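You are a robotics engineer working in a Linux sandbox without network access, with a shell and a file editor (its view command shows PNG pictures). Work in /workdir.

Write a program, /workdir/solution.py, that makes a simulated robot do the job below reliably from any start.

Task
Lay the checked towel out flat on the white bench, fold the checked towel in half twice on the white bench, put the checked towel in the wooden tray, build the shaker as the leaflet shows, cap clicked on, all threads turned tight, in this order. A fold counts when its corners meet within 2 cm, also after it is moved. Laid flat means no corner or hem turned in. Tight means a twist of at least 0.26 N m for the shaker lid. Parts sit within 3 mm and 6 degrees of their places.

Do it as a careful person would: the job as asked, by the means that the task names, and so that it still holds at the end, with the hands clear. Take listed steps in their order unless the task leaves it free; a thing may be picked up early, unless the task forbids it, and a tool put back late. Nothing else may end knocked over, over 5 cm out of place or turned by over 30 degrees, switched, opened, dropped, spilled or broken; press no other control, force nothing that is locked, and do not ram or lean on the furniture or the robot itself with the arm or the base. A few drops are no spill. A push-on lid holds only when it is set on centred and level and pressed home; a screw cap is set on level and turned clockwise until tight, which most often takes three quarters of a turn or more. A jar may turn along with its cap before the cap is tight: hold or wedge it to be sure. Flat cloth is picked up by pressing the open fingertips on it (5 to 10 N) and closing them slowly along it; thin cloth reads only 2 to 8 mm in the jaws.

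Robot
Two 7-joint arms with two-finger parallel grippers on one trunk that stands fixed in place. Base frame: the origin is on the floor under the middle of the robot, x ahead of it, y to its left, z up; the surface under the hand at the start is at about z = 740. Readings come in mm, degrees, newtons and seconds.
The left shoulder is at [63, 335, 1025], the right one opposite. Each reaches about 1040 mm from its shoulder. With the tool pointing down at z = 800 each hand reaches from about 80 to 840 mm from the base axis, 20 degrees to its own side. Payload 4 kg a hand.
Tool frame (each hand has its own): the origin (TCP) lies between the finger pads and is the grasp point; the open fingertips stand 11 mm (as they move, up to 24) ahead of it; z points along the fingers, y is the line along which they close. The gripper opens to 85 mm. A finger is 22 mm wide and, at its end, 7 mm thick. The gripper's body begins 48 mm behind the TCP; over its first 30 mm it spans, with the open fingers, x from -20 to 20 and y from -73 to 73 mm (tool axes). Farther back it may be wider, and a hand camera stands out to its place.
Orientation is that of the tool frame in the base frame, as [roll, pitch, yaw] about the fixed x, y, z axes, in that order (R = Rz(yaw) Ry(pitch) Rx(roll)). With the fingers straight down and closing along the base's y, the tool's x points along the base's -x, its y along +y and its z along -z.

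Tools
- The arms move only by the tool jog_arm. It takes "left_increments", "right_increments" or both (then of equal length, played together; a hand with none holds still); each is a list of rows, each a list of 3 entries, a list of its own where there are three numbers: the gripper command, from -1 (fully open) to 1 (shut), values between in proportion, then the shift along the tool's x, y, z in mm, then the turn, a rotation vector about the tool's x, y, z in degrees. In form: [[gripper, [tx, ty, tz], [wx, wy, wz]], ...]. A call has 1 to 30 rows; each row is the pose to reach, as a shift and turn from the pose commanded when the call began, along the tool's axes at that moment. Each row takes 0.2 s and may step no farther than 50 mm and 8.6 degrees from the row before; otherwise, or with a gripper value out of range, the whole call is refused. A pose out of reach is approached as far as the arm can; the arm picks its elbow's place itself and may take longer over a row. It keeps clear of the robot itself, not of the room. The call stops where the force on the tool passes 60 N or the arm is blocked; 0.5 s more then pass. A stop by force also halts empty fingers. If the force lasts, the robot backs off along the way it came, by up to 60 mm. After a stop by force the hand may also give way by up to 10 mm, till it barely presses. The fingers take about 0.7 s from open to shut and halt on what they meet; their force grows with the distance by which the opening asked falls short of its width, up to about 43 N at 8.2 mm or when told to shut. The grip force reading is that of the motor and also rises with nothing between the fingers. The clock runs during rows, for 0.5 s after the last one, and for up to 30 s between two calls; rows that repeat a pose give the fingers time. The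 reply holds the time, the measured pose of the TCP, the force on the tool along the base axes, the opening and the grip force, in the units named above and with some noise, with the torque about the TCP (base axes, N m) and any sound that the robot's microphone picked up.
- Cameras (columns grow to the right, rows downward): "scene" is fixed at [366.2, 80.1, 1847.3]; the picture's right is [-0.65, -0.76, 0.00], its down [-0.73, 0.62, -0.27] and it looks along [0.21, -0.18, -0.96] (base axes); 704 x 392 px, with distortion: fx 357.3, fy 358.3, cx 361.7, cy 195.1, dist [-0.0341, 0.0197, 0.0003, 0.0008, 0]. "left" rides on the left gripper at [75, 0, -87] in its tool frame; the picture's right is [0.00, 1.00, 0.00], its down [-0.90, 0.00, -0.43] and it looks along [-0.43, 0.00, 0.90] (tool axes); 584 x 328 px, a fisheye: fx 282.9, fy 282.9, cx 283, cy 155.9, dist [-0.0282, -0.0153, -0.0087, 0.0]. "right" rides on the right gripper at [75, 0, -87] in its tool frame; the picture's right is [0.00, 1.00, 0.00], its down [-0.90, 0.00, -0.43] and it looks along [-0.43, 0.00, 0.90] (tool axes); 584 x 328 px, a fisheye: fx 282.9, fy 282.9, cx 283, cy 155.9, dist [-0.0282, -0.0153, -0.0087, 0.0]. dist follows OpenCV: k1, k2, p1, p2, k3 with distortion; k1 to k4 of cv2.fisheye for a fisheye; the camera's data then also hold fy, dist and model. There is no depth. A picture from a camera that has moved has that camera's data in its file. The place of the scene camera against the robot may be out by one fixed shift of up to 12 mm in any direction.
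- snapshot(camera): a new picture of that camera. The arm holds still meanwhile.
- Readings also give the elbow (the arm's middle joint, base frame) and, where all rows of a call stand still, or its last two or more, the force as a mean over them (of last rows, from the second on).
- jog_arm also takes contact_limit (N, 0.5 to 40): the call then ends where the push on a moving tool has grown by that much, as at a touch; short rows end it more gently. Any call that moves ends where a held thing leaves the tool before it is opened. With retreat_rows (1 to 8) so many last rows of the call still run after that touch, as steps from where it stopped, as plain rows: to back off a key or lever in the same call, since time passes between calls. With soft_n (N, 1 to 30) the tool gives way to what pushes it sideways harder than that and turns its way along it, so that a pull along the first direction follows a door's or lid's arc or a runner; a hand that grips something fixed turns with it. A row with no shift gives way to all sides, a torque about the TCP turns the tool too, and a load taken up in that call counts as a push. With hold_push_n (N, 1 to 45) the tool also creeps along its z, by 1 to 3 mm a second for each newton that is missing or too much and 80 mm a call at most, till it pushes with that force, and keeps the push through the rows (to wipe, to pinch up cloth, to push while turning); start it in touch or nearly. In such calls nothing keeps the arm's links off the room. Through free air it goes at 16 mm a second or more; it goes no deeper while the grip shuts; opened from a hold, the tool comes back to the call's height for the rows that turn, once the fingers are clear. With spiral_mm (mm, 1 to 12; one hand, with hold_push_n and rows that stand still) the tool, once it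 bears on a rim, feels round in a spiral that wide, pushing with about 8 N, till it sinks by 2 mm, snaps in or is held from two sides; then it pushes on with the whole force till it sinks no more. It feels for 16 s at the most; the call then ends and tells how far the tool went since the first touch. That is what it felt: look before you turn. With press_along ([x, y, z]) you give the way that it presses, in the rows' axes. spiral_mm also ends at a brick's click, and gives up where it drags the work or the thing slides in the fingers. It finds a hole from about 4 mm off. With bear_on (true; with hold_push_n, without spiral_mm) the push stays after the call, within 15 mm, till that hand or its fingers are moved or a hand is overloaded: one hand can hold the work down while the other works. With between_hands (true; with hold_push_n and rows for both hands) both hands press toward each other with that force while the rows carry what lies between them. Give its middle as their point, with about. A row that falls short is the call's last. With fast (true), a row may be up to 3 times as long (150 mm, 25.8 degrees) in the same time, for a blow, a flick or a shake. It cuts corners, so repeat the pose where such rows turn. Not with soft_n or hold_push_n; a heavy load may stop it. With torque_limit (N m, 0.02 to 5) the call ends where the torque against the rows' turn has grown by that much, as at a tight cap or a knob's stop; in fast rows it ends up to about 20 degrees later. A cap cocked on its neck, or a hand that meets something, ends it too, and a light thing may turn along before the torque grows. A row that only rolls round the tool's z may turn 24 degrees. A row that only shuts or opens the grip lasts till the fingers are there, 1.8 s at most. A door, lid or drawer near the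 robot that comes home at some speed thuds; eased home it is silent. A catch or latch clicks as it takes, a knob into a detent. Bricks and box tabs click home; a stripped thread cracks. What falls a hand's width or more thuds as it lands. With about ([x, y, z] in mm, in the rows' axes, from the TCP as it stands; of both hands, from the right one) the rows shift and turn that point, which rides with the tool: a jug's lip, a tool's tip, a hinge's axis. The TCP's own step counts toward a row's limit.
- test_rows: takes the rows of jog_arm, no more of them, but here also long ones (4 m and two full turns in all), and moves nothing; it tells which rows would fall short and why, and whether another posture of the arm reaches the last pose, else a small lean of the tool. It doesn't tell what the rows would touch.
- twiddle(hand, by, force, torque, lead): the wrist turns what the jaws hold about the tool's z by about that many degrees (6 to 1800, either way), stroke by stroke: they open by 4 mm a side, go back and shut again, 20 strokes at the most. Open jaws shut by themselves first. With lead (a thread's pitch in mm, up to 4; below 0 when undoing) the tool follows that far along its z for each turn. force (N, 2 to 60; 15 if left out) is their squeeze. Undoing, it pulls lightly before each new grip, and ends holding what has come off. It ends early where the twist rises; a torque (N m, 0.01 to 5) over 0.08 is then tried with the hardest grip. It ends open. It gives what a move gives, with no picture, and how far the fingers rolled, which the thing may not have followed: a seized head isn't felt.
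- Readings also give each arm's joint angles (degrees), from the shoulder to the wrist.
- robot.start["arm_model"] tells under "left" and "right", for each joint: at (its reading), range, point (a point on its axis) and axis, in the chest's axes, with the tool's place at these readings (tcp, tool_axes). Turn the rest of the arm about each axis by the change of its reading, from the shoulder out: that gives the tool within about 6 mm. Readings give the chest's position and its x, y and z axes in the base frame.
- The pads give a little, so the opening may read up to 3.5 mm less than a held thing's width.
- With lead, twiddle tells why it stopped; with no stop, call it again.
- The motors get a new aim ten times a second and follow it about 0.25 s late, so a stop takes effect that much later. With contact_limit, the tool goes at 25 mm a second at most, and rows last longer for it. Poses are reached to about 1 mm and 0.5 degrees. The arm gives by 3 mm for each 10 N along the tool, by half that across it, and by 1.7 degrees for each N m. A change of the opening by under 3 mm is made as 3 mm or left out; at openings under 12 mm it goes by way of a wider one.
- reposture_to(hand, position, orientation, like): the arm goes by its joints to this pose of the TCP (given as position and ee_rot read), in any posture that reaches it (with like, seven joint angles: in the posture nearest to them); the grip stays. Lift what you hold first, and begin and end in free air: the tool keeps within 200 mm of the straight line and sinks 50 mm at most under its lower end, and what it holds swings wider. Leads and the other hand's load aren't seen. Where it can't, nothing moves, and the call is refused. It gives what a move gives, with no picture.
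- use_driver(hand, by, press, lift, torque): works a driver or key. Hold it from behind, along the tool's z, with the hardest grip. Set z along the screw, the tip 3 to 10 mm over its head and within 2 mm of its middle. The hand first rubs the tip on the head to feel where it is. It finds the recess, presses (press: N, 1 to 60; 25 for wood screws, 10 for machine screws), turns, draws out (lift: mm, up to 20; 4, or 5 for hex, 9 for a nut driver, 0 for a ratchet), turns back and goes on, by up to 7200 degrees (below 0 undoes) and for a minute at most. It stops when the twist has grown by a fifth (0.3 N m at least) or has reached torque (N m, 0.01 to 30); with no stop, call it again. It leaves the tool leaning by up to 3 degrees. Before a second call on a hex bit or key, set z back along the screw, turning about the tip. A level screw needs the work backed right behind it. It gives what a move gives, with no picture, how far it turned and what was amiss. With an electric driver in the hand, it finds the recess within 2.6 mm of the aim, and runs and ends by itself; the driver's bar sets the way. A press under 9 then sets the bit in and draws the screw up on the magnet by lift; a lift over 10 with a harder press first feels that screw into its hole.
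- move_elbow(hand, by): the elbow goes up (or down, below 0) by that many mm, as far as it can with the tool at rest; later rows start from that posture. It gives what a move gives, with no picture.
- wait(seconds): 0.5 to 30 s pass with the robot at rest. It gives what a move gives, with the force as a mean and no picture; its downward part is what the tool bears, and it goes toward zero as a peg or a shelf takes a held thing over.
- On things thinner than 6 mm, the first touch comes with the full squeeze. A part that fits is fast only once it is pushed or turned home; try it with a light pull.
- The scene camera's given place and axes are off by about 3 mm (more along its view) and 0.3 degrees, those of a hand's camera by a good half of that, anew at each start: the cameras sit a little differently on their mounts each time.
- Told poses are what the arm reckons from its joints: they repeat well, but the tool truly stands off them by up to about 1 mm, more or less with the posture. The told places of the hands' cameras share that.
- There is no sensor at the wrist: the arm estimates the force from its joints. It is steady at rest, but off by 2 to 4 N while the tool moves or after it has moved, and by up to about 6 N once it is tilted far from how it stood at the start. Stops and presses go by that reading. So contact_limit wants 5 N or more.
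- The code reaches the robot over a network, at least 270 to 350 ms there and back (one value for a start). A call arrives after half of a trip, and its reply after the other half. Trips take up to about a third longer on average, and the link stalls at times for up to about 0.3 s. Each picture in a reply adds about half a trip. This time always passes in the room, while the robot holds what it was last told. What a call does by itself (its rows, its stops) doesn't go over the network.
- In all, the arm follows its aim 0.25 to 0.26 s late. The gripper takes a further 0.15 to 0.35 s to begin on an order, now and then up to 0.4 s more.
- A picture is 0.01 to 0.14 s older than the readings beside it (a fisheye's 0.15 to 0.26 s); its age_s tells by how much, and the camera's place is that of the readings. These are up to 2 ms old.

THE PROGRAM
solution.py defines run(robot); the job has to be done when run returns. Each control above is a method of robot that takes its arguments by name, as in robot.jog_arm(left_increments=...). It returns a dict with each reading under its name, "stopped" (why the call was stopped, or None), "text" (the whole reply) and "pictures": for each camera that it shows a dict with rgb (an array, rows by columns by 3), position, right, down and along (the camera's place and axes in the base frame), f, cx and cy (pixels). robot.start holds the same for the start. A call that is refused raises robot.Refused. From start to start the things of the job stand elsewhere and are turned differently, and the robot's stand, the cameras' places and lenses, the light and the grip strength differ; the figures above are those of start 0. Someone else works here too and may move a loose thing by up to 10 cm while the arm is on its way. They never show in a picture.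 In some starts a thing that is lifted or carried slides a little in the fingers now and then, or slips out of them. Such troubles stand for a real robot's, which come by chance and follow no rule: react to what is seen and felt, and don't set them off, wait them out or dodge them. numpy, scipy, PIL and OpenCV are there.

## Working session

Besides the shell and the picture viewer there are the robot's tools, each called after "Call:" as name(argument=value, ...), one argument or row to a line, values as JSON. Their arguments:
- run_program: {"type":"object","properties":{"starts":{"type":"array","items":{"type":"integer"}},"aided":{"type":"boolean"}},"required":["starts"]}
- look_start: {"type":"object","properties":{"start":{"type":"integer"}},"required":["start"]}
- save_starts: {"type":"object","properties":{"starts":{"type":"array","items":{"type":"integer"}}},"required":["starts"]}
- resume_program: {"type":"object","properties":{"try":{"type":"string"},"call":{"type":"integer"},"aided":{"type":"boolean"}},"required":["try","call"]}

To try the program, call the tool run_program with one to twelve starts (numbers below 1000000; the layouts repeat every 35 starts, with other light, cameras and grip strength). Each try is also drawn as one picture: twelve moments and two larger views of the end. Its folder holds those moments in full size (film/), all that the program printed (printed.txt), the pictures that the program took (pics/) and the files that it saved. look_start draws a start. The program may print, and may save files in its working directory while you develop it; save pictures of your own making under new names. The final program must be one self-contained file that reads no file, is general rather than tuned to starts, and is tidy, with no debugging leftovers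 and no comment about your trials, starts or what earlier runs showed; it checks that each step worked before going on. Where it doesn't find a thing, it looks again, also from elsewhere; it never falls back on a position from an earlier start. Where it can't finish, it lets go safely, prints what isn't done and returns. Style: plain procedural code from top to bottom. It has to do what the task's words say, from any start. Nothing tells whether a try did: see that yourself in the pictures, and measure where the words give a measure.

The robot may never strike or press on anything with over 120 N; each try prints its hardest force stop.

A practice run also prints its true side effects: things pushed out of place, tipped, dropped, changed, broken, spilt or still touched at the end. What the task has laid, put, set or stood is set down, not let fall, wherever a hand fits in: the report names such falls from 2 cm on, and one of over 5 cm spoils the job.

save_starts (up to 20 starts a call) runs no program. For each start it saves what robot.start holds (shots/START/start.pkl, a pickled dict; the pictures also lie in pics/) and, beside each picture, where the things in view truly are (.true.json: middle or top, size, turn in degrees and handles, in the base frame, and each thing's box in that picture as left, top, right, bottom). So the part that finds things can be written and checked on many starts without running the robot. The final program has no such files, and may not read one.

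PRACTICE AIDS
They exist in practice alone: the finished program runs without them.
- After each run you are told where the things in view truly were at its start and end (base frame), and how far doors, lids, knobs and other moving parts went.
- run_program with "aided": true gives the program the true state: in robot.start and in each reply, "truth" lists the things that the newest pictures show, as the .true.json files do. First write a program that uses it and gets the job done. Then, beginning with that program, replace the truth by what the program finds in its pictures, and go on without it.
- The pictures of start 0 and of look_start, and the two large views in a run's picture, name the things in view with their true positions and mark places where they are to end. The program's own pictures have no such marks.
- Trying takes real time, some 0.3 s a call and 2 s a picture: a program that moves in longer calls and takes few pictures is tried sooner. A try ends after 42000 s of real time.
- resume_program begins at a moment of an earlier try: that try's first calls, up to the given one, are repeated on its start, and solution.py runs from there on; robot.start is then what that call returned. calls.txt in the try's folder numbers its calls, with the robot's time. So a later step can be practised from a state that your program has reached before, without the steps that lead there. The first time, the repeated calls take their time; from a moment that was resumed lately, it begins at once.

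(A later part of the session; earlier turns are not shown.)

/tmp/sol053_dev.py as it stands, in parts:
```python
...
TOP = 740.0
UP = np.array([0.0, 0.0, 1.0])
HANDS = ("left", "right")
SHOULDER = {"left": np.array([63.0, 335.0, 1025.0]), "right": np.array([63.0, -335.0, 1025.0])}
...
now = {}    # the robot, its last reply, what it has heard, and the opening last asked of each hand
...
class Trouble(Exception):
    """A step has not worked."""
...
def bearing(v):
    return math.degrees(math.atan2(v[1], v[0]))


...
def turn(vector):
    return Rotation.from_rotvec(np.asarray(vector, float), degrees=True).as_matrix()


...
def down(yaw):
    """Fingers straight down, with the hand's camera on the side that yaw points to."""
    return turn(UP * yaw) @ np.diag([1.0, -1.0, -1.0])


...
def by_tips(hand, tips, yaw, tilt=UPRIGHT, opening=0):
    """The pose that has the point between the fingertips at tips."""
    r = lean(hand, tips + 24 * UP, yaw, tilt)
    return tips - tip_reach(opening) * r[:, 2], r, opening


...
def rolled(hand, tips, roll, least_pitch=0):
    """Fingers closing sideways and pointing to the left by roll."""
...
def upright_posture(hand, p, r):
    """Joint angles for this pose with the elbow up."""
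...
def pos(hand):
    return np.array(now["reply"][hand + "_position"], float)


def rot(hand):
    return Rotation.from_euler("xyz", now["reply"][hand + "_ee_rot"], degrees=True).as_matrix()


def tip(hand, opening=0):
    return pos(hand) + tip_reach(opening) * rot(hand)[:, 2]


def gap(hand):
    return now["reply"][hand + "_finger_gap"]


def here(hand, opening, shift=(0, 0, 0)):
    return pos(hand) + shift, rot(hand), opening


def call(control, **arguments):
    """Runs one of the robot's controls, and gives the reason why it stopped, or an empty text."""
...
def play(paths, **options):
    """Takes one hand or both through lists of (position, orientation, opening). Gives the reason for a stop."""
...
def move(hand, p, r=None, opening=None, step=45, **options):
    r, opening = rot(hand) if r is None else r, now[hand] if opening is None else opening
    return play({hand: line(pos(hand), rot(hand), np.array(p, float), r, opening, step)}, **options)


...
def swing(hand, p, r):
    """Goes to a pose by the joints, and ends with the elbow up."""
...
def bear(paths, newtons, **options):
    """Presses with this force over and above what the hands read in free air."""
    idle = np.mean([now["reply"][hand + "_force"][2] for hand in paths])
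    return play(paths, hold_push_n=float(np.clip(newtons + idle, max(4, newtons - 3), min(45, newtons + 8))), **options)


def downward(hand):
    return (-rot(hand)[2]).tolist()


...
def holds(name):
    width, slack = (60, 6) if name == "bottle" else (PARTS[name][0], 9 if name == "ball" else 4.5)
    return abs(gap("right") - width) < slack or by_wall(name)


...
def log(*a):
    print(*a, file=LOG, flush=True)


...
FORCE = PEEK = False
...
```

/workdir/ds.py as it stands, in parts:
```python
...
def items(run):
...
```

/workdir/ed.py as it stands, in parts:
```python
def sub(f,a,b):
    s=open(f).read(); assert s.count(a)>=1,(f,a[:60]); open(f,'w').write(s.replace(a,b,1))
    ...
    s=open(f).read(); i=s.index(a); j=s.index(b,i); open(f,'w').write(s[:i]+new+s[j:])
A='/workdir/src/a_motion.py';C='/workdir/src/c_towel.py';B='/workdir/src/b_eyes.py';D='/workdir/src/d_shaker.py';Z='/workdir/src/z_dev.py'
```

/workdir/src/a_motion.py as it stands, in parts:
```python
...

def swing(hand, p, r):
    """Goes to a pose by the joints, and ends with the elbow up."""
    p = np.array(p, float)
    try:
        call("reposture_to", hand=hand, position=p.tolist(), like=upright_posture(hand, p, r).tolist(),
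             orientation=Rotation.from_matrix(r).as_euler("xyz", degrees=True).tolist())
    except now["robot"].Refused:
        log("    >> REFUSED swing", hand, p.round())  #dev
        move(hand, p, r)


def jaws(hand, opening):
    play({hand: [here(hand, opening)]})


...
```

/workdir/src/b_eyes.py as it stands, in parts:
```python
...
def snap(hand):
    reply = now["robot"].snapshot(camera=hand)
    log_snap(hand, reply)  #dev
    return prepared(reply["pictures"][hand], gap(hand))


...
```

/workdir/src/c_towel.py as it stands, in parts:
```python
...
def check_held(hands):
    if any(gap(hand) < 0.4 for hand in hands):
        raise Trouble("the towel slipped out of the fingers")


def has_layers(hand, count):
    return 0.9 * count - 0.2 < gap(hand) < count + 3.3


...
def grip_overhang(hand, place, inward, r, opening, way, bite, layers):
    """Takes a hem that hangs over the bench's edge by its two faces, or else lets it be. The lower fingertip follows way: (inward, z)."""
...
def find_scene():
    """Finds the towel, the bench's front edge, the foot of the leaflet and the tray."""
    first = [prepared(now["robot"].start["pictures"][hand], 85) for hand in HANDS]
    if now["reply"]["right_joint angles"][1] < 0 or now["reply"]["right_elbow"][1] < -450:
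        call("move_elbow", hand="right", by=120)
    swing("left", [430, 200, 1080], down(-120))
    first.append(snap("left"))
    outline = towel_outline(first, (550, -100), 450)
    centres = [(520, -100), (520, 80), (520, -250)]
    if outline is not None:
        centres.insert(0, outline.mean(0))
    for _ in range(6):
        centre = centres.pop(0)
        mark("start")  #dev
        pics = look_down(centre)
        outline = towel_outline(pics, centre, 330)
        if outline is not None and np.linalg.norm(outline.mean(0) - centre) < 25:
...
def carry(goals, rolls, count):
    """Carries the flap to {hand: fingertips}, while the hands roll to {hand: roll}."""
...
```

```bash
cd /workdir; cat > /tmp/e1.py <<'E'
import sys; sys.path.insert(0,'/workdir')
from ed import *
sub(A,'''def swing(hand, p, r):
    """Goes to a pose by the joints, and ends with the elbow up."""
    p = np.array(p, float)
    try:
        call("reposture_to", hand=hand, position=p.tolist(), like=upright_posture(hand, p, r).tolist(),
''','''def swing(hand, p, r, like=None):
    """Goes to a pose by the joints, and ends near these joint angles, or else with the elbow up."""
    p = np.array(p, float)
    try:
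        call("reposture_to", hand=hand, position=p.tolist(), like=like or upright_posture(hand, p, r).tolist(),
''')
sub(A,'''def jaws(hand, opening):''','''def draw_elbow_in():
    """A right elbow that stands outward may be close to furniture: the whole arm turns inward before it does anything else."""
    elbow, angles = now["reply"]["right_elbow"] - SHOULDER["right"], now["reply"]["right_joint angles"]
    if elbow[1] < -15:
        by = min(35, 5 - bearing(elbow))
        about = turn(UP * by)
        swing("right", SHOULDER["right"] + about @ (pos("right") - SHOULDER["right"]), about @ rot("right"), [angles[0] + by, *angles[1:]])
    if angles[1] < 0:
        call("move_elbow", hand="right", by=120)


def jaws(hand, opening):''')
sub(C,'''    if now["reply"]["right_joint angles"][1] < 0 or now["reply"]["right_elbow"][1] < -450:
        call("move_elbow", hand="right", by=120)
    swing("left", [430, 200, 1080], down(-120))
    first.append(snap("left"))
''','''    swing("left", [430, 200, 1080], down(-120))
    first.append(snap("left"))
    draw_elbow_in()
''')
E
python3 /tmp/e1.py; cat runs/055_start1169/calls.txt | tail -22 | tr '\n' ';'; ls runs/055_start1169/pics | grep png | tr '\n' ' '; sed -n '/^def fold_across/,/^def put_in_tray/p' src/c_towel.py
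```

```text
53 151.7 s jog_arm;54 154.7 s jog_arm;55 156.5 s jog_arm;56 156.8 s snapshot;57 157.3 s snapshot;58 161.3 s reposture_to;59 169.4 s reposture_to;60 171.8 s jog_arm;61 173.4 s jog_arm;62 174.7 s jog_arm;63 175.8 s jog_arm;64 179.0 s jog_arm;65 181.2 s jog_arm;66 185.2 s jog_arm;67 187.3 s jog_arm;68 188.7 s jog_arm;69 190.7 s jog_arm;70 193.6 s jog_arm;71 195.2 s jog_arm;72 197.0 s jog_arm;73 198.6 s jog_arm;74 200.5 s jog_arm;000_left.png 000_right.png 000_scene.png 002_left.png 006_left.png 007_right.png 009_left.png 010_right.png 016_right.png 019_right.png 025_left.png 026_right.png 043_left.png 044_right.png 060_left.png 061_right.png 075_left.png 076_right.png def fold_across():
    """Lifts the towel by its middle line, so that it hangs doubled, and draws it on to the bench with its hems overhanging."""
    edge = scene["edge"]
    y = min(scene["middle"][1] + 8, tray_rim(-50, 240) - 186)
    pinch_row(scene["cells"], 5, (4, -13), (6, -10), 44)
    span, skew = np.linalg.norm(tip("left") - tip("right")), 10
    left = y + WIDE / 2 - 18
    to = lambda x, z: {"left": np.array([x, left, z]), "right": np.array([x, left - span, z])}
    sweep(to(tip("left")[0], TOP + 250), 10, yaws={"left": -90, "right": 90})
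    sweep(to(edge - 40, TOP + 250), 9)
    sweep(to(edge - 20, TOP + 160), 4)
    goals, slant = to(edge + 184, TOP + 12), math.degrees(skew / span)
    goals["right"][0] += skew
    sweep(goals, 18, yaws={"left": slant - 90, "right": slant + 90}, tilt=(0, 20, 0))
    let_go(HANDS, 30)
    for shift in (165, 130):
        mark("f1")  #dev
        scene["views"] = look_down((max(edge + shift, 235 + shift), y))
        scene["cells"] = lattice(scene["views"], TOP + 6)
        counts = row_counts(scene["cells"], 8)
        log("    >> rows", counts)  #dev
        if counts[1:5].sum() >= 26 and counts[6:].sum() <= 3:
            return
    raise Trouble("the first fold is not even")


def carry(goals, rolls, count):
    """Carries the flap to {hand: fingertips}, while the hands roll to {hand: roll}."""
    paths = {}
    for hand, goal in goals.items():
        start, roll = tip(hand), now[hand + " roll"]
        offset = turn_vector(rot(hand) @ rolled(hand, start, roll).T)
        paths[hand] = []
        for s in np.arange(1, count + 1) / count:
            tips = start + (goal - start) * s
            r = turn(offset * (1 - s)) @ rolled(hand, tips, roll + (rolls[hand] - roll) * s)
            paths[hand].append((tips - 24 * r[:, 2], r, 0))
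        now[hand + " roll"] = rolls[hand]
    play(paths)
    check_held(goals)


def tension():
    return (now["reply"]["left_force"][0] - now["reply"]["right_force"][0]) / 2


def take_left_side(cells):
    """The left hand takes the two overhanging corners and lifts the left edge by them. Then the right takes the far end of that edge."""
    edge, ahead, leftward = scene["edge"], np.array([1.0, 0]), np.array([0, 1.0])
    square, away, across = check_at(cells, 5, 7)
    side = (square + 13 * across)[1]
    corner = np.array([edge - 16, side - 6 + stripes_end(scene["views"][0], np.array([edge - 2, side]), ahead, leftward)])
    log("    >> left side", round(corner[1] + 6 - side))  #dev
    above = np.r_[corner + 20, TOP + 120]
    swing("left", above, rolled("left", above, -28, 12))
    square = check_at(cells, 0, 7)[0]
    above = np.r_[square + [0, -145], TOP + 190]
    swing("right", above, lean("right", above, 0))
    play({"right": [by_tips("right", np.r_[square - 20 * away - 30 * across, TOP + z], 0, (0, 15, 0)) for z in (60, 60, 30, 12, 12)]})
    bear({"right": [here("right", 0)] * 4}, 9, press_along=downward("right"), bear_on=True)
    way = [(-16, TOP - 41), (16, TOP - 40), (16, TOP - 25), (19, TOP - 8), (26, TOP + 7)]
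    r = rolled("left", np.r_[corner, TOP], -28, 12)
    if not any(grip_overhang("left", corner + shift, -leftward, r, 85, way, 33, 2) for shift in ((0, 0), (1, 4), (2, -4), (0, 9))):
        raise Trouble("the fingers did not catch the two corners")
    tw("c shut", "left")  #dev
    move("right", pos("right") + 25 * UP, step=10)
    now.update({"left roll": -28, "right roll": 0})
    carry({"left": tip("left") + [3 - 75 * rot("left")[0, 2], -13, 53]}, {"left": -15}, 6)
    if gap("left") < 2.05:
        raise Trouble("one of the two corners slipped out of the fingers")
    for attempt in range(5):
        above = np.r_[square + [0, -10], TOP + 120]
        move("right", above, lean("right", above, 0), 80)
        mark("rod")  #dev
        seen = end_check(snap("right"), square, ahead, leftward, 11)
        log("    >> rod end moved", None if seen is None else (seen - square).round())  #dev
        if seen is not None and (seen - square)[1] > -20 and np.linalg.norm(seen - square) < 45:
            square = seen
        place = square - 3 * away + (5 - min(attempt, 3)) * across
        place[1] = max(place[1] - 4, min(place[1], tray_rim(place[0] - edge - 14, place[0] - edge + 14) - 26))
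        if scoop(place, -across, 44):
            return
        let_go(["right"], 44, 40)
    raise Trouble("the fingers did not catch the end of the fold")


def slid_by(pics, corner, along):
    """How far the lower half has slid to the left at its near and its far end, going by its outer squares."""
    dots = np.array([p for pic in pics for p in dark_checks(pic, TOP + 4)]).reshape(-1, 2) - corner
    ahead, off = dots @ along, dots @ left_of(along) - 32
    shown = (abs(off) < 24) & (ahead > 5) & (ahead < 240) & (dots[:, 0] + corner[0] > scene["edge"] + 10)
    outer = shown & ~(shown & (abs(ahead - ahead[:, None]) < 15) & (off < off[:, None] - 10)).any(1)
    halves = [(np.median(ahead[half]), np.median(off[half])) for half in (outer & (ahead < 120), outer & (ahead >= 120)) if half.any()]
    log("    >> outer", np.round(halves).tolist())  #dev
    if len(halves) == 2 and halves[1][0] - halves[0][0] > 100:
        return np.polyval(np.polyfit(*np.transpose(halves), 1), (0, LONG / 2))
    return [np.median(off[outer]) if outer.any() else 0] * 2


def lower_corners(y):
    """The two right corners of the half that lies on the bench, which are expected at about this y."""
    ahead, leftward = np.array([1.0, 0]), np.array([0, 1.0])
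    mark("f2 top")  #dev
    near = end_check(snap("left"), np.array([scene["edge"] + 30, y + 36]), -ahead, -leftward)
    far = end_check(snap("right"), np.array([scene["edge"] + 235, y + 30]), ahead, -leftward)
    log("    >> base", near, far)  #dev
    if near is None and far is None:
        raise Trouble("the towel's lower half was not seen")
    near, far = far - [203, -20] if near is None else near, near + [203, -20] if far is None else far
    along = unit(far - near)
    return near - 25 * along - 32 * left_of(along), far + 3 * along - 32 * left_of(along)


def fold_along():
    """Turns the left half over on to the right one like a page, and aims it at where the lower corners are seen."""
    square, away, across = check_at(scene["cells"], 5, 0)
    near = square - 22 * away - 32 * across
    take_left_side(scene["cells"])
    edge, span, slack = scene["edge"], np.linalg.norm(tip("right") - tip("left")) + 1, math.inf

    def flap(x, y, z, far_y, far_z, left_roll, right_roll, count):
        """Carries the flap on, and brings the hands closer for the next step where they stretch its edge."""
        nonlocal span
        far = np.array([x + math.sqrt(span ** 2 - (far_y - y) ** 2 - (far_z - z) ** 2), far_y, TOP + far_z])
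        carry({"left": np.array([x, y, TOP + z]), "right": far}, {"left": left_roll, "right": right_roll}, count)
        if tension() > slack + 1.8:
            span = max(span - tension() + slack, 202)
    y = tip("right")[1] - 8
    rest = max(min(tray_rim(-50, 240) - 222, scene["middle"][1] - 36), near[1] + 30)
    flap(edge + 12, y, 55, y + 4, 50, -15, -10, 6)
    span, slack = np.clip(span + 2, 211, 218), np.clip(tension(), 0, 1.5)
    flap(edge + 12, rest + 245, 74, rest + 268, 76, -10, -5, 8)
    flap(edge + 14, rest + 174, 130, rest + 192, 129, 0, 0, 6)
    near, far = lower_corners(rest)

    def approach(short, z, far_z, roll, count):
        log("    >> corners", near.round(), far.round())  #dev
        flap(near[0] + 7.5, near[1] + 39 + short, z, far[1] + 32 + short, far_z, roll, roll * 8 / 7, count)
    approach(128, 127, 130, 0, 2)
    approach(92, 100, 123, 13, 4)
    for step in ((52, 62, 102, 26, 5), (22, 36, 72, 31, 4)):
        approach(*step)
        mark("f2 pull")  #dev
        slid = slid_by([snap(hand) for hand in HANDS], near, unit(far - near))
        near, far = near + [0, slid[0]], far + [0, slid[1]]
    for step in ((7, 21, 44, 34, 3), (1, 14, 22, 35, 2)):
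        approach(*step)
        along = unit(far - near)
        mark("f2 low")  #dev
        pushed = 2 - side_line(snap("left"), near + along * max(-2, edge - 6 - near[0]), along, -left_of(along))
        near = near + [0, pushed]
    approach(1, 12 + 0.6 * np.clip(pushed, 0, 8), 15, 35, 2)
    tw("f2 laid", "left")  #dev
    slide_off("right", (0.15, -0.8, 0.5), 26)
    tw("f2 far off", "right")  #dev
    slide_off("left", (-1, 0, 0), 13)
    tw("f2 open", "left")  #dev
    above = np.r_[max(near[0] + 80, 380), near[1] + 300, TOP + 220]
    move("left", above, lean("left", above, 0), 85)
    scene["packet"] = near, unit(far - near)
    check_packet(near)


def check_packet(corner):
    """The squares of the top layer must lie in rows that end about over this corner of the lower one."""
    middle = corner + [LONG / 4, WIDE / 4]
    for shift, height in ((25, 230), (-20, 190), (-60, 150)):
        p = np.r_[middle + [shift, 0], TOP + height]
        move("right", p, lean("right", p, 0), 85)
        mark("packet")  #dev
        pic = snap("right")
        cells = lattice([pic], TOP + 9)
        rows = np.flatnonzero(row_counts(cells, 8) >= 2)
        log("    >> packet", row_counts(cells, 8))  #dev
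        if 3 <= len(rows) <= 6 and np.linalg.norm(check_at(cells, rows[-1], 0)[0] - corner - [33, 0]) < 55:
            return
    if towel_outline([pic], middle, 200) is None:
        raise Trouble("the folded towel was not found")
    print("The folded towel's top layer is not smooth.")


def take_packet(r):
    """The right hand slides the packet a little over the bench's edge, and the left takes all its layers there."""
    edge, (corner, along) = scene["edge"], scene["packet"]
    x, y = corner + along * LONG / 2 + left_of(along) * (WIDE / 4 - 5) + [32, 0]
    aside, above = np.array([x, y - 170, TOP + 220]), np.array([edge - 12, corner[1] + 30, TOP + 130])
    move("right", aside, lean("right", aside, 0), 70)
    swing("left", above, r)
    play({"right": [by_tips("right", np.array([x, y, TOP + z]), 0, opening=70) for z in (90, 60, 25, 8, 2, 2)]})
    free, overhang, shy = 22, 22, np.interp(edge, (230, 330), (6, 0))
    for _ in range(4):
        mark("t pushed")  #dev
        pics = [snap("left")]
        while corner[0] > edge - overhang + 3 and len(pics) < 9:
            short = min(corner[0] - edge + overhang, 22)
            log("    >> short", round(short), corner.round())  #dev
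            shifts = np.linspace(0, short + free, 3 + int(short + free) // 4)
            play({"right": [here("right", 70, (-shift, 0, 0)) for shift in (*shifts[1:], shifts[-1])]})
            pics.append(snap("left"))
            corner, free = corner + checks_shift(pics[-2:], corner + [50, 45], (-0.5 * short - 2, 0)), 0
        log("    >> hem", corner.round())  #dev
        deep = min(edge - 7 - corner[0], 27)
        depth = 22 if deep < 21 or edge < 260 else 32
        way = [(-12, TOP - depth), (deep - shy, TOP - depth + 1), (deep - 0.7 * shy, TOP - depth / 2), (deep, TOP - 4), (deep + 5, TOP + 10)]
        if grip_overhang("left", corner + [0, 30], np.array([1.0, 0]), r, 85, way, deep + 9 + shy, 4):
            tw("t pinched", "left")  #dev
            play({"right": [here("right", 70, shift) for shift in ((6, 0, 8), (8, 0, 50), (40, -200, 190))]})
            return
        move("left", above)
        overhang = min(overhang + 5, 32, edge - 205)
    raise Trouble("the fingers did not catch all the layers")


def put_in_tray():
```

View /workdir/runs/055_start1169/film.png

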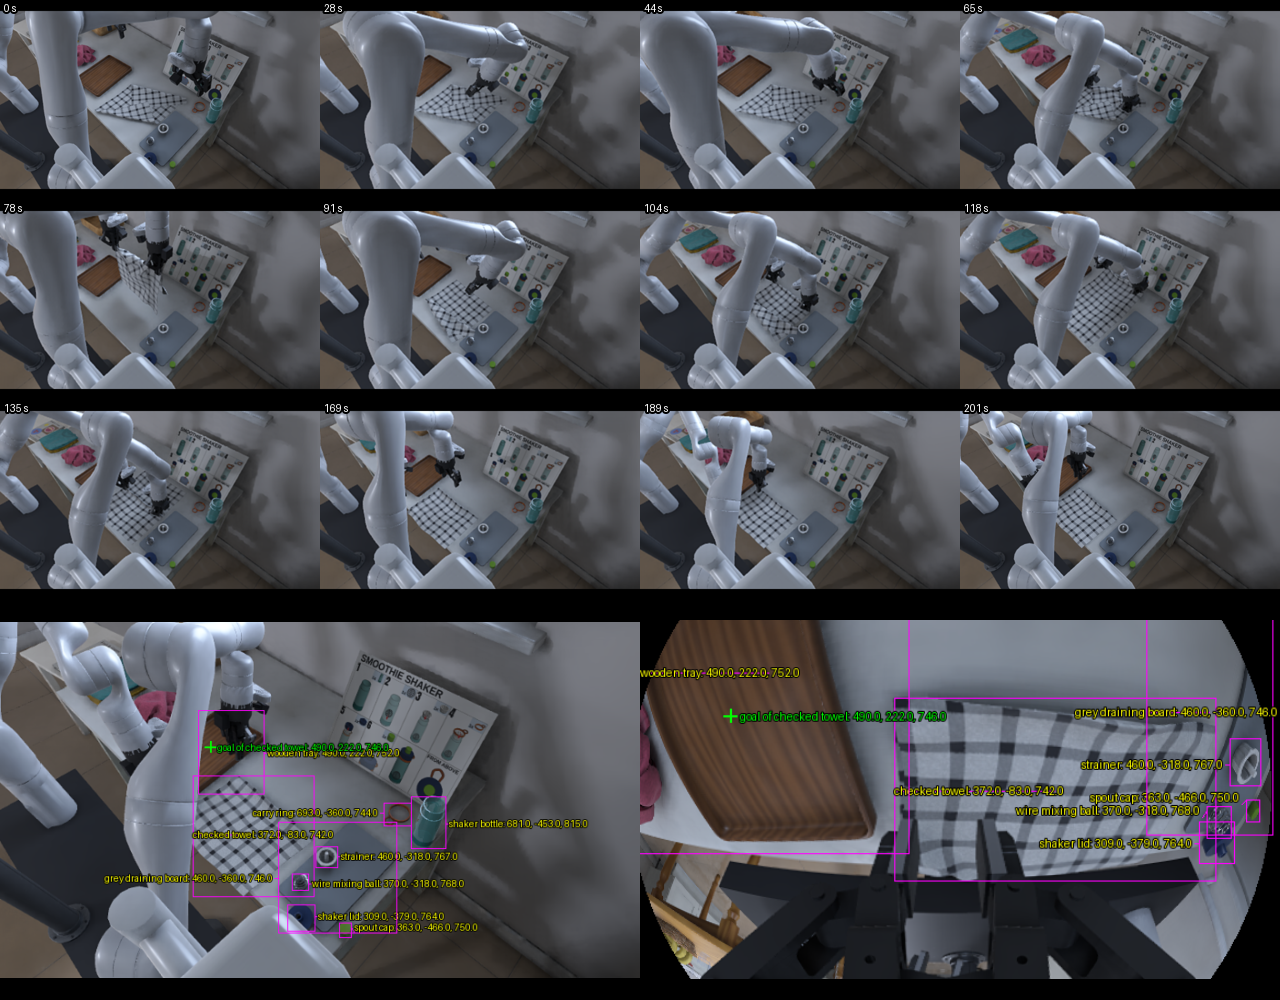

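```bash
cd /workdir; grep -h "TROUBLE" runs/04[4-9]*/log.txt runs/05*/log.txt | cut -c1-100 | sed 's/\[.*//' | sort | uniq -c | sort -rn; grep -l "corners slipped" runs/*/log.txt; ls -d runs/04[4-9]* runs/05* | wc -l; sed -n '/^def check_held/,/^def look_pose/p' src/c_towel.py; sed -n '/^def grip_overhang/,/^def /p;/^def slide_off/,/^def /p;/^def has_layers/,/^def /p' src/*.py | head -5
```

```text
      4     !! TROUBLE the fingers did not catch the towel 
      2     !! TROUBLE the towel would not lie flat 
      1     !! TROUBLE the towel slipped out of the fingers 
144
def check_held(hands):
    if any(gap(hand) < 0.4 for hand in hands):
        raise Trouble("the towel slipped out of the fingers")


def has_layers(hand, count):
    return 0.9 * count - 0.2 < gap(hand) < count + 3.3


def let_go(hands, opening, rise=80):
    play({hand: [here(hand, opening)] * 3 + line(pos(hand), rot(hand), *here(hand, opening, (UP - rot(hand)[:, 2]) * rise / 2), count=5)
          for hand in hands})


def scoop(place, inward, opening):
    """The right hand takes the far end of the edge that the left holds up: one finger holds it down while the other slides in under it.
    That slackens the edge, so the left hand draws it straight before the fingers shut."""
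    def pose(g, lead=0):
        tilt = np.cross(np.r_[inward, 0], UP) * min(10, math.degrees(math.asin(2 / (g + 7))))
        p, r, _ = by_tips("right", np.r_[place + inward * (opening - 10 - g / 2), TOP + 9], yaw_across(inward, 0), tilt, g)
        return p, r, max(13, g - lead)
    first, slack = pose(opening), pos("left")
    move("right", first[0] + 40 * UP, first[1], opening)
    if move("right", first[0], step=8, contact_limit=12):
        return False
    tw("scoop", "right")  #dev
    closing = [pose(g, 5) for g in np.linspace(opening, 13, (opening - 8) // 5)]
    bear({"right": [first] * 3 + closing}, 10, press_along=downward("right"), bear_on=True)
    tw("raised", "right")  #dev
    move("left", slack + 10 * unit(tip("left") - tip("right")), step=3)
    tw("drawn", "right")  #dev
    clamp(["right"])
    log("    >> scoop", gap("right"))  #dev
    tw("scooped", "right")  #dev
    if has_layers("right", 2):
        return True
    move("left", slack, step=3)
    return False


def grip_overhang(hand, place, inward, r, opening, way, bite, layers):
    """Takes a hem that hangs over the bench's edge by its two faces, or else lets it be. The lower fingertip follows way: (inward, z)."""
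    side = np.sign(r[:2, 1] @ inward)
    drift = 1.3 * (r[:2, 2] - inward * (r[:2, 2] @ inward)) / -r[2, 2]

    def pose(s, z, g=opening):
        return by_finger(np.r_[place + inward * s + drift * (TOP + 8 - z), z], r, g, side)
    entry = pose(*way[0])
    move(hand, pose(way[0][0], TOP + 50)[0], r, opening)
    move(hand, pose(way[0][0], TOP + 8)[0])
    if move(hand, entry[0], step=5, contact_limit=10):
        deepest = way[0][1] + pos(hand)[2] - entry[0][2] + 2
        log("    !! deepest", deepest)  #dev
        if deepest > TOP - 10:
            raise Trouble("there is no room for the fingers beside the bench")
        way = [(s, max(z, deepest)) for s, z in way]
    play({hand: line(pos(hand), rot(hand), *pose(*way[1]), count=3) + [pose(*point) for point in way[2:] + way[-1:]]})
    tw("under", hand)  #dev
    last, z = way[-1]
    closing = [pose(last + (bite - last) * s, z, opening + (13 - opening) * s) for s in np.linspace(0, 1, 13)]
    play({hand: jaws_first(closing) + [pose(bite, z, 0)] * 3})
    if now["reply"][hand + "_finger_force"] < 19:
        clamp([hand])
    log("    >> overhang", gap(hand))  #dev
    if has_layers(hand, layers):
        return True
    tw("missed", hand)  #dev
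    play({hand: jaws_first(closing[::-1]) + [pose(*point) for point in way[-1:] + way[::-1]] + [pose(way[0][0], TOP + 50)]})
    return False


def slide_off(hand, way, opening):
    """Opens a little, with the lower finger kept still, draws the fingers out along this way and lifts them."""
    tips, r = tip(hand), rot(hand)
    shifts = [np.multiply(way, s) for s in (0, 0, 0, *range(0, 50, 5))]
    play({hand: [by_finger(tips + shift, r, opening, -1) for shift in shifts + [shifts[-1] + z * UP for z in (15, 50)]]})


# ---------------------------------------------------------------- the towel

LONG, WIDE = 452.0, 314.0


def look_pose(hand, centre):
def has_layers(hand, count):
    return 0.9 * count - 0.2 < gap(hand) < count + 3.3


def let_go(hands, opening, rise=80):
```

```bash
cd /workdir; python3 - <<'E'
import glob,re
rows=[]
for f in sorted(glob.glob('runs/04[4-9]*/log.txt')+glob.glob('runs/05*/log.txt')):
    L=open(f).read().split('\n')
    for i,l in enumerate(L):
        if 'c shut' in l and 'snap' in l:
            g0=float(l.split()[3])
            tw=[m for m in L[i:i+3] if 'TW' in m]
            g1=None
            for m in L[i:i+25]:
                if 'take_left_side/carry' in m and ' l [' in m:
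                    g1=float(re.search(r'gap (\S+)',m)[1]); F=re.search(r'gap \S+ (\S+)',m)[1];break
            n=sum('>> overhang' in m for m in L[:i])
            rows.append((g0,g1,F,n,f.split('/')[1]))
import collections
print(len(rows))
print(collections.Counter(r[0] for r in rows).most_common())
print(sorted(collections.Counter(r[1] for r in rows).items(),key=lambda t:t[0] or 0))
print([r for r in rows if r[3]>1 or (r[1] or 0)<2.3 or r[0]<2.4])
E
python3 - <<'E'
import sys; sys.path.insert(0,'/workdir')
import cv2,numpy as np
a=[cv2.imread(f'/workdir/runs/055_start1169/pics/{n}.png') for n in('060_left','061_right','075_left','076_right')]
cv2.imwrite('/tmp/v.png',np.vstack([np.hstack(a[:2]),np.hstack(a[2:])]))
E
```

```text
82
[(2.4, 32), (2.3, 13), (2.5, 6), (2.8, 6), (2.9, 6), (2.6, 4), (3.6, 3), (3.2, 3), (2.7, 2), (3.7, 2), (3.1, 2), (4.0, 1), (3.0, 1), (4.1, 1)]
[(1.9, 1), (2.1, 1), (2.2, 2), (2.3, 20), (2.4, 44), (2.5, 11), (2.6, 3)]
[(2.3, 2.3, '33.6', 1, '044_start1104'), (2.3, 2.3, '38.6', 1, '044_start1107'), (2.3, 2.3, '36.2', 1, '044_start1114'), (2.5, 2.5, '41.2', 3, '044_start1119'), (2.3, 2.3, '42.8', 1, '046_start0'), (2.6, 1.9, '23.0', 1, '046_start27'), (2.3, 2.3, '38.7', 1, '047_start12'), (2.3, 2.1, '42.8', 1, '048_start0'), (2.3, 2.3, '38.6', 1, '048_start12'), (2.3, 2.3, '41.8', 1, '048_start9'), (2.3, 2.3, '37.9', 1, '051_start1125'), (2.3, 2.3, '37.9', 1, '052_start1136'), (3.0, 2.2, '38.2', 1, '052_start1141'), (3.7, 2.2, '38.4', 1, '052_start1142'), (2.3, 2.3, '35.0', 1, '053_start1143'), (2.3, 2.3, '43.7', 1, '053_start1144'), (2.3, 2.3, '36.9', 1, '053_start1153')]
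```

View /tmp/v.png

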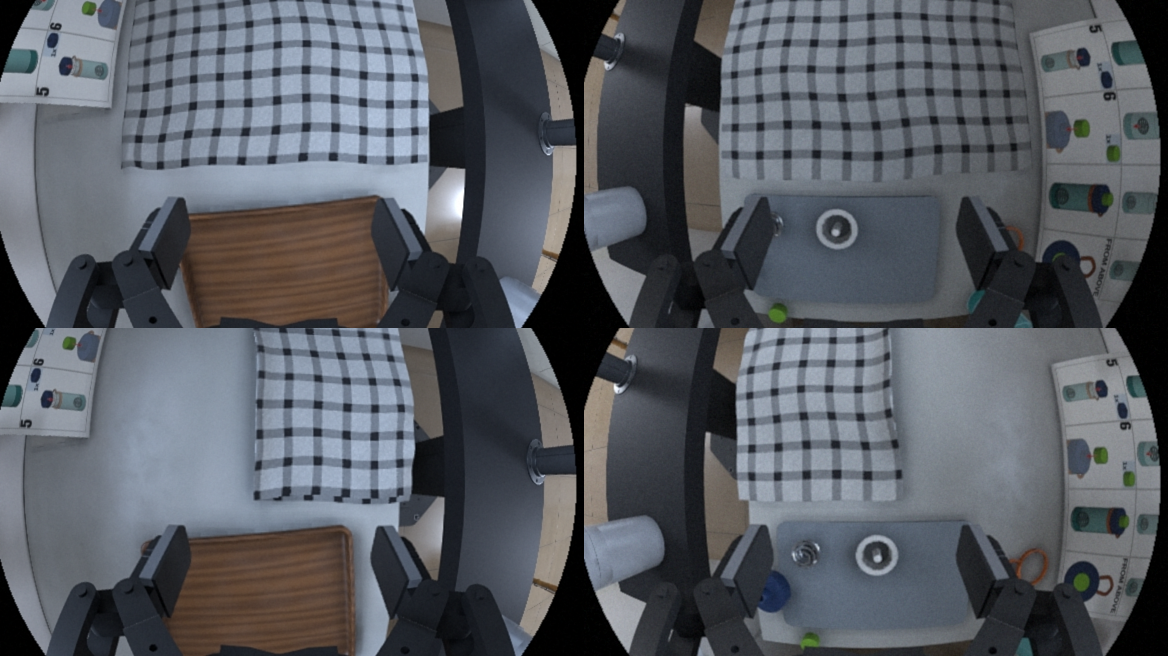

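```bash
cd /workdir; python3 - <<'E'
import glob,re,ast,numpy as np
out=[]
for f in sorted(glob.glob('runs/04[4-9]*/log.txt')+glob.glob('runs/05*/log.txt')):
    L=open(f).read().split('\n')
    idx=[i for i,l in enumerate(L) if 'TW c shut' in l]
    if not idx: continue
    i=idx[0]
    tw=lambda l: np.array(ast.literal_eval(re.search(r'\[\[.*\]\]',l)[0]))
    c=tw(L[i])
    f1=tw([l for l in L[:i] if 'TW f1' in l][-1])
    last=[l for l in L[:i] if re.match(r'\d+ t \S+ l ',l)][-1]
    p=np.array(ast.literal_eval(re.search(r'\[.*?\]',last)[0])); e=ast.literal_eval(re.findall(r'\[.*?\]',last)[1])
    from scipy.spatial.transform import Rotation as R
    r=R.from_euler('xyz',e,degrees=True).as_matrix()
    t=p+24*r[:,2]
    g=[l for l in L[i:i+25] if 'take_left_side/carry' in l and ' l [' in l]
    g1=float(re.search(r'gap (\S+)',g[0])[1])
    a,d=r.T@(c[0]-t),r.T@(c[3]-t)
    out.append((g1,f.split('/')[1],re.search(r'gap (\S+)',last)[1],a.round().astype(int).tolist(),d.round().astype(int).tolist(),(f1[0]-t).round().astype(int).tolist(),(f1[3]-t).round().astype(int).tolist()))
out.sort()
for o in out[:8]+out[30:36]: print(o)
A=np.array([o[3]+o[4]+o[5]+o[6] for o in out]); print(np.percentile(A,[5,50,95],axis=0))
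E
```

```text
(1.9, '046_start27', '2.6', [16, -3, -38], [10, 0, -36], [-5, 36, -18], [-3, 26, -15])
(2.1, '048_start0', '2.3', [0, 0, -36], [2, 1, -33], [-2, 37, -23], [-2, 28, -19])
(2.2, '052_start1141', '3.0', [0, 0, -34], [0, 2, -35], [-4, 39, -20], [-4, 31, -16])
(2.2, '052_start1142', '3.7', [1, -1, -35], [1, 1, -29], [-6, 37, -20], [-6, 27, -16])
(2.3, '044_start1094', '2.7', [8, 0, -39], [5, 1, -41], [-5, 40, -20], [-5, 30, -14])
(2.3, '044_start1104', '2.3', [3, -1, -39], [2, 1, -39], [-6, 38, -13], [-6, 28, -10])
(2.3, '044_start1107', '2.3', [3, -1, -38], [2, 0, -39], [-8, 35, -11], [-6, 29, -8])
(2.3, '044_start1114', '2.3', [1, 0, -36], [1, 0, -37], [-2, 38, -23], [-2, 30, -19])
(2.4, '046_start20', '3.6', [3, 0, -36], [-1, 1, -35], [-3, 39, -19], [-4, 29, -16])
(2.4, '046_start22', '2.8', [2, -1, -35], [3, 0, -34], [-4, 36, -22], [-2, 27, -18])
(2.4, '046_start23', '2.9', [6, -1, -39], [3, 1, -40], [-3, 39, -17], [-4, 31, -13])
(2.4, '046_start28', '2.4', [4, -1, -38], [3, 0, -40], [-7, 34, -15], [-5, 30, -12])
(2.4, '046_start3', '2.4', [5, 0, -39], [3, 0, -40], [-6, 37, -17], [-6, 30, -11])
(2.4, '047_start1', '2.8', [5, 1, -41], [-2, 2, -40], [-14, 40, -15], [-12, 31, -12])
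[[ -1.    -1.   -42.    -2.     0.   -41.   -10.    34.   -21.95  -9.95
   25.   -18.  ]
 [  5.     0.   -38.     2.     1.   -39.    -5.    38.   -17.    -5.
   29.   -13.  ]
 [ 11.95   0.   -34.    10.     1.   -29.1   -2.05  41.95 -12.    -2.05
   33.    -9.  ]]
```

```bash
cd /workdir; cat > /tmp/e2.py <<'E'
import sys; sys.path.insert(0,'/workdir')
from ed import *
sub(C,'''def grip_overhang(hand, place, inward, r, opening, way, bite, layers):
    """Takes a hem that hangs over the bench's edge by its two faces, or else lets it be. The lower fingertip follows way: (inward, z)."""
''','''def grip_overhang(hand, place, inward, r, opening, way, bite, layers, holds=lambda: True):
    """Takes a hem that hangs over the bench's edge by its two faces, or else lets it be. The lower fingertip follows way: (inward, z)."""
''')
sub(C,'''    if has_layers(hand, layers):
        return True
    tw("missed", hand)''','''    if has_layers(hand, layers) and holds():
        return True
    tw("missed", hand)''')
sub(C,'''    play(paths)
    check_held(goals)


def tension''','''    play(paths)


def tension''')
sub(C,'''        carry({"left": np.array([x, y, TOP + z]), "right": far}, {"left": left_roll, "right": right_roll}, count)
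''','''        carry({"left": np.array([x, y, TOP + z]), "right": far}, {"left": left_roll, "right": right_roll}, count)
        check_held(HANDS)
''')
sub(C,'''    play({"right": [by_tips("right", np.r_[square - 20 * away - 30 * across, TOP + z], 0, (0, 15, 0)) for z in (60, 60, 30, 12, 12)]})
    bear({"right": [here("right", 0)] * 4}, 9, press_along=downward("right"), bear_on=True)
    way = [(-16, TOP - 41), (16, TOP - 40), (16, TOP - 25), (19, TOP - 8), (26, TOP + 7)]
    r = rolled("left", np.r_[corner, TOP], -28, 12)
    if not any(grip_overhang("left", corner + shift, -leftward, r, 85, way, 33, 2) for shift in ((0, 0), (1, 4), (2, -4), (0, 9))):
        raise Trouble("the fingers did not catch the two corners")
    tw("c shut", "left")  #dev
    move("right", pos("right") + 25 * UP, step=10)
    now.update({"left roll": -28, "right roll": 0})
    carry({"left": tip("left") + [3 - 75 * rot("left")[0, 2], -13, 53]}, {"left": -15}, 6)
    if gap("left") < 2.05:
        raise Trouble("one of the two corners slipped out of the fingers")
''','''
    def hold_down(*heights):
        play({"right": [by_tips("right", np.r_[square - 20 * away - 30 * across, TOP + z], 0, (0, 15, 0)) for z in heights]})
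        bear({"right": [here("right", 0)] * 4}, 9, press_along=downward("right"), bear_on=True)

    def both_come_up():
        """Lifts the corners. Where one stays behind, the other is laid back."""
        tw("c shut", "left")  #dev
        grip = pos("left"), rot("left")
        move("right", pos("right") + 25 * UP, step=10)
        now.update({"left roll": -28, "right roll": 0})
        carry({"left": tip("left") + [3 - 75 * rot("left")[0, 2], -13, 53]}, {"left": -15}, 6)
        log("    >> lifted", gap("left"))  #dev
        if gap("left") >= 2.05:
            return True
        tw("c slipped", "left")  #dev
        move("left", *grip, step=10)
        hold_down(20, 12, 12)
        return False
    hold_down(60, 60, 30, 12, 12)
    way = [(-16, TOP - 41), (16, TOP - 40), (16, TOP - 25), (19, TOP - 8), (26, TOP + 7)]
    r = rolled("left", np.r_[corner, TOP], -28, 12)
    shifts = (0, 0), (2, 4), (3, -4), (2, 9), (3, 0)
    shifts = [(-9, 0)] * FORCE + list(shifts[FORCE:])  #dev
    if not any(grip_overhang("left", corner + shift, -leftward, r, 85, way, 33, 2, both_come_up) for shift in shifts):
        raise Trouble("the fingers did not catch the two corners")
''')
E
python3 /tmp/e2.py; grep -n "FORCE" src/*.py; python3 - <<'E'
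import cv2,numpy as np
a=[cv2.imread(f'/workdir/runs/054_start1161/pics/{n}.png') for n in('130_left','137_right','139_left','148_left','163_left','166_right')]
cv2.imwrite('/tmp/v.png',np.vstack([np.hstack(a[:2]),np.hstack(a[2:4]),np.hstack(a[4:])]))
E
sed -n '/^def put_in_tray/,$p' src/c_towel.py
```

```text
src/c_towel.py:342:        if attempt == 1 and FORCE: continue  #dev
src/c_towel.py:429:    shifts = [(-9, 0)] * FORCE + list(shifts[FORCE:])  #dev
src/z_dev.py:120:FORCE = PEEK = False
def put_in_tray():
    """Lifts the packet by its hems and draws it over the tray's far rim down into the tray."""
    centre, angle = scene["tray"] = look_at_tray(scene["tray"][0])
    slope = np.interp(scene["edge"], (230, 330), (30, 42))
    sideways = np.clip((-200 - scene["packet"][0][1]) / 4.7, 0, 16)

    def slant(yaw, back):
        return turn_vector(turn(heading(yaw + 90) * -back) @ turn(heading(yaw) * -sideways))
    take_packet(turn(slant(0, slope)) @ down(-90))
    aim["left"] = (-90, slant(0, slope))
    sweep({"left": np.r_[tip("left")[:2] + [170, 0], TOP + 290]}, 15, 0.8, tilt=slant(0, 0))
    along = heading(angle)[:2]
    sweep({"left": np.r_[centre + 160 * along, TOP + 290]}, 14, yaws={"left": angle - 90}, tilt=slant(angle, 0))
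    tw("t hang", "left")  #dev
    sweep({"left": np.r_[centre + 160 * along, TOP + 255]}, 3)
    sweep({"left": np.r_[centre - 86 * along - 44 * left_of(along), TOP + 15]}, 22, 1.2, tilt=slant(angle, 30))
    tw("t laid", "left")  #dev
    tips, r = tip("left"), rot("left")
    side = np.sign(r[:2, 1] @ along)
    retreat = [(6, 0, 13), (6, 0, 13), (10, 0, 20), (10, 0, 26), (10, 0, 26)] + [(10 + 4 * k, 7 * k, 26) for k in range(1, 9)]
    play({"left": [by_finger(tips + np.r_[-along * back, z], r, opening, side) for back, z, opening in retreat]})
    for shift in (-25, 30):
        p = np.r_[centre + [0, shift], TOP + 230]
        move("left", p, lean("left", p, -90), 85)
        mark("end")  #dev
        outline = towel_outline([snap("left")], centre, 220)
        log("    >> in tray", None if outline is None else (outline.mean(0) - centre).round())  #dev
        if outline is not None and np.linalg.norm(outline.mean(0) - centre) < 50:
            return
    raise Trouble("the towel does not lie well inside the tray")
```

View /tmp/v.png

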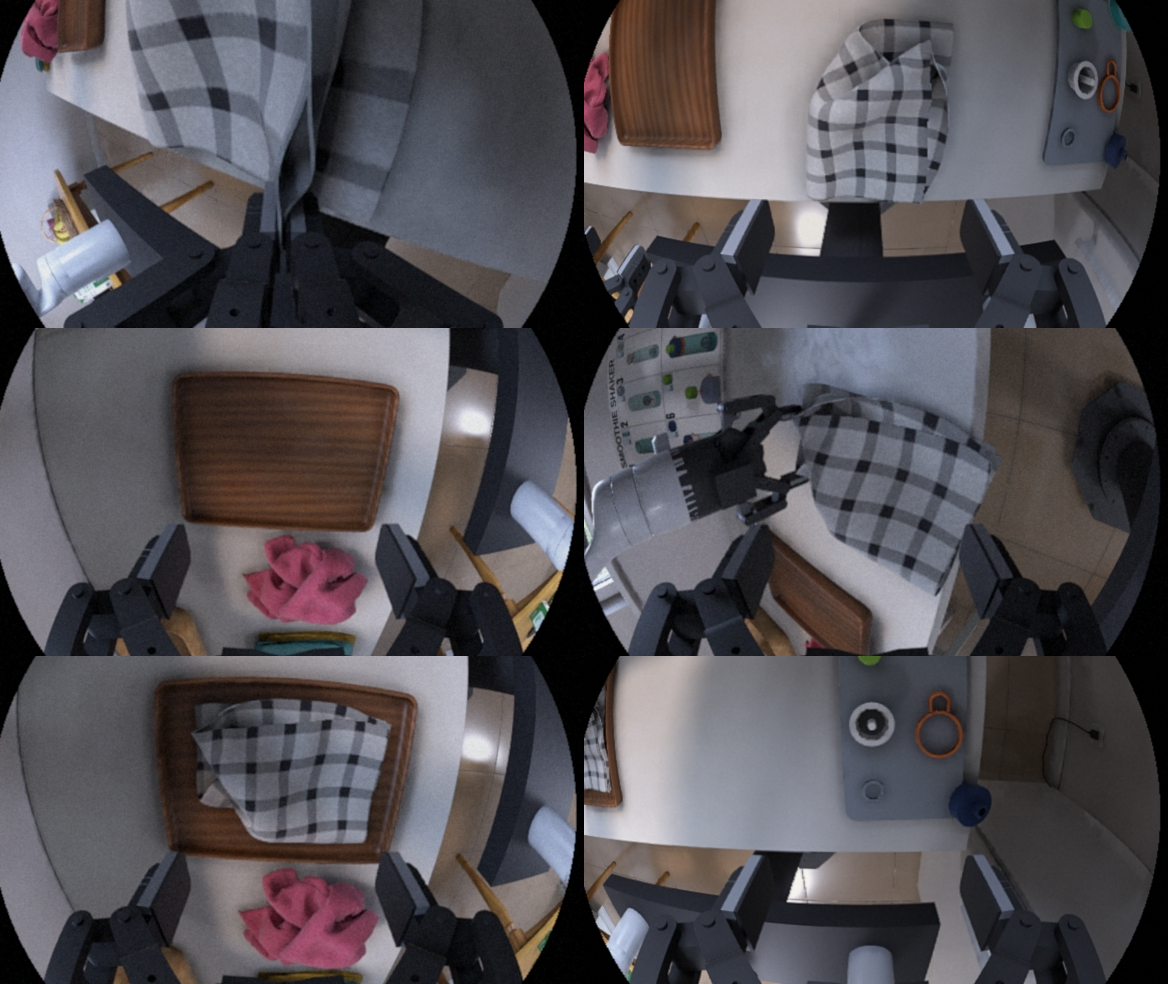

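```bash
cd /workdir; python3 - <<'E'
import cv2,numpy as np
a=[cv2.imread(f'/workdir/runs/054_start1161/pics/{n}.png') for n in('085_right','102_right','116_left','117_right','121_left','122_right','124_left','125_right')]
cv2.imwrite('/tmp/v.png',np.vstack([np.hstack(a[i:i+2]) for i in (0,2,4,6)]))
E
sed -n 76,108p runs/054_start1161/calls.txt | tr '\n' ';'; echo;  sed -n 76,108p runs/054_start1160/calls.txt | tr '\n' ';'
```

```text
76 217.3 s jog_arm;77 219.1 s jog_arm;78 219.5 s snapshot;79 221.0 s jog_arm;80 223.5 s jog_arm;81 226.9 s jog_arm;82 228.6 s jog_arm;83 235.4 s jog_arm;84 242.0 s jog_arm;85 244.2 s jog_arm;86 246.3 s jog_arm;87 248.9 s jog_arm;88 251.0 s jog_arm;89 251.3 s snapshot;90 251.9 s snapshot;91 253.3 s jog_arm;92 255.0 s jog_arm;93 256.9 s jog_arm;94 257.3 s snapshot;95 257.9 s snapshot;96 260.0 s jog_arm;97 260.4 s snapshot;98 261.1 s snapshot;99 262.8 s jog_arm;100 263.1 s snapshot;101 264.9 s jog_arm;102 265.2 s snapshot;103 267.1 s jog_arm;104 270.9 s jog_arm;105 274.8 s jog_arm;106 277.4 s jog_arm;107 279.7 s jog_arm;108 280.0 s snapshot;
76 212.8 s jog_arm;77 214.3 s jog_arm;78 217.2 s jog_arm;79 218.8 s jog_arm;80 219.2 s snapshot;81 221.3 s jog_arm;82 223.8 s jog_arm;83 227.1 s jog_arm;84 228.8 s jog_arm;85 231.7 s jog_arm;86 234.0 s jog_arm;87 236.5 s jog_arm;88 238.6 s jog_arm;89 239.0 s snapshot;90 239.6 s snapshot;91 241.1 s jog_arm;92 242.8 s jog_arm;93 244.7 s jog_arm;94 245.1 s snapshot;95 245.7 s snapshot;96 247.7 s jog_arm;97 248.1 s snapshot;98 248.7 s snapshot;99 250.4 s jog_arm;100 250.8 s snapshot;101 252.5 s jog_arm;102 253.0 s snapshot;103 254.7 s jog_arm;104 258.6 s jog_arm;105 262.6 s jog_arm;106 265.1 s jog_arm;107 267.4 s jog_arm;108 267.9 s snapshot;
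```

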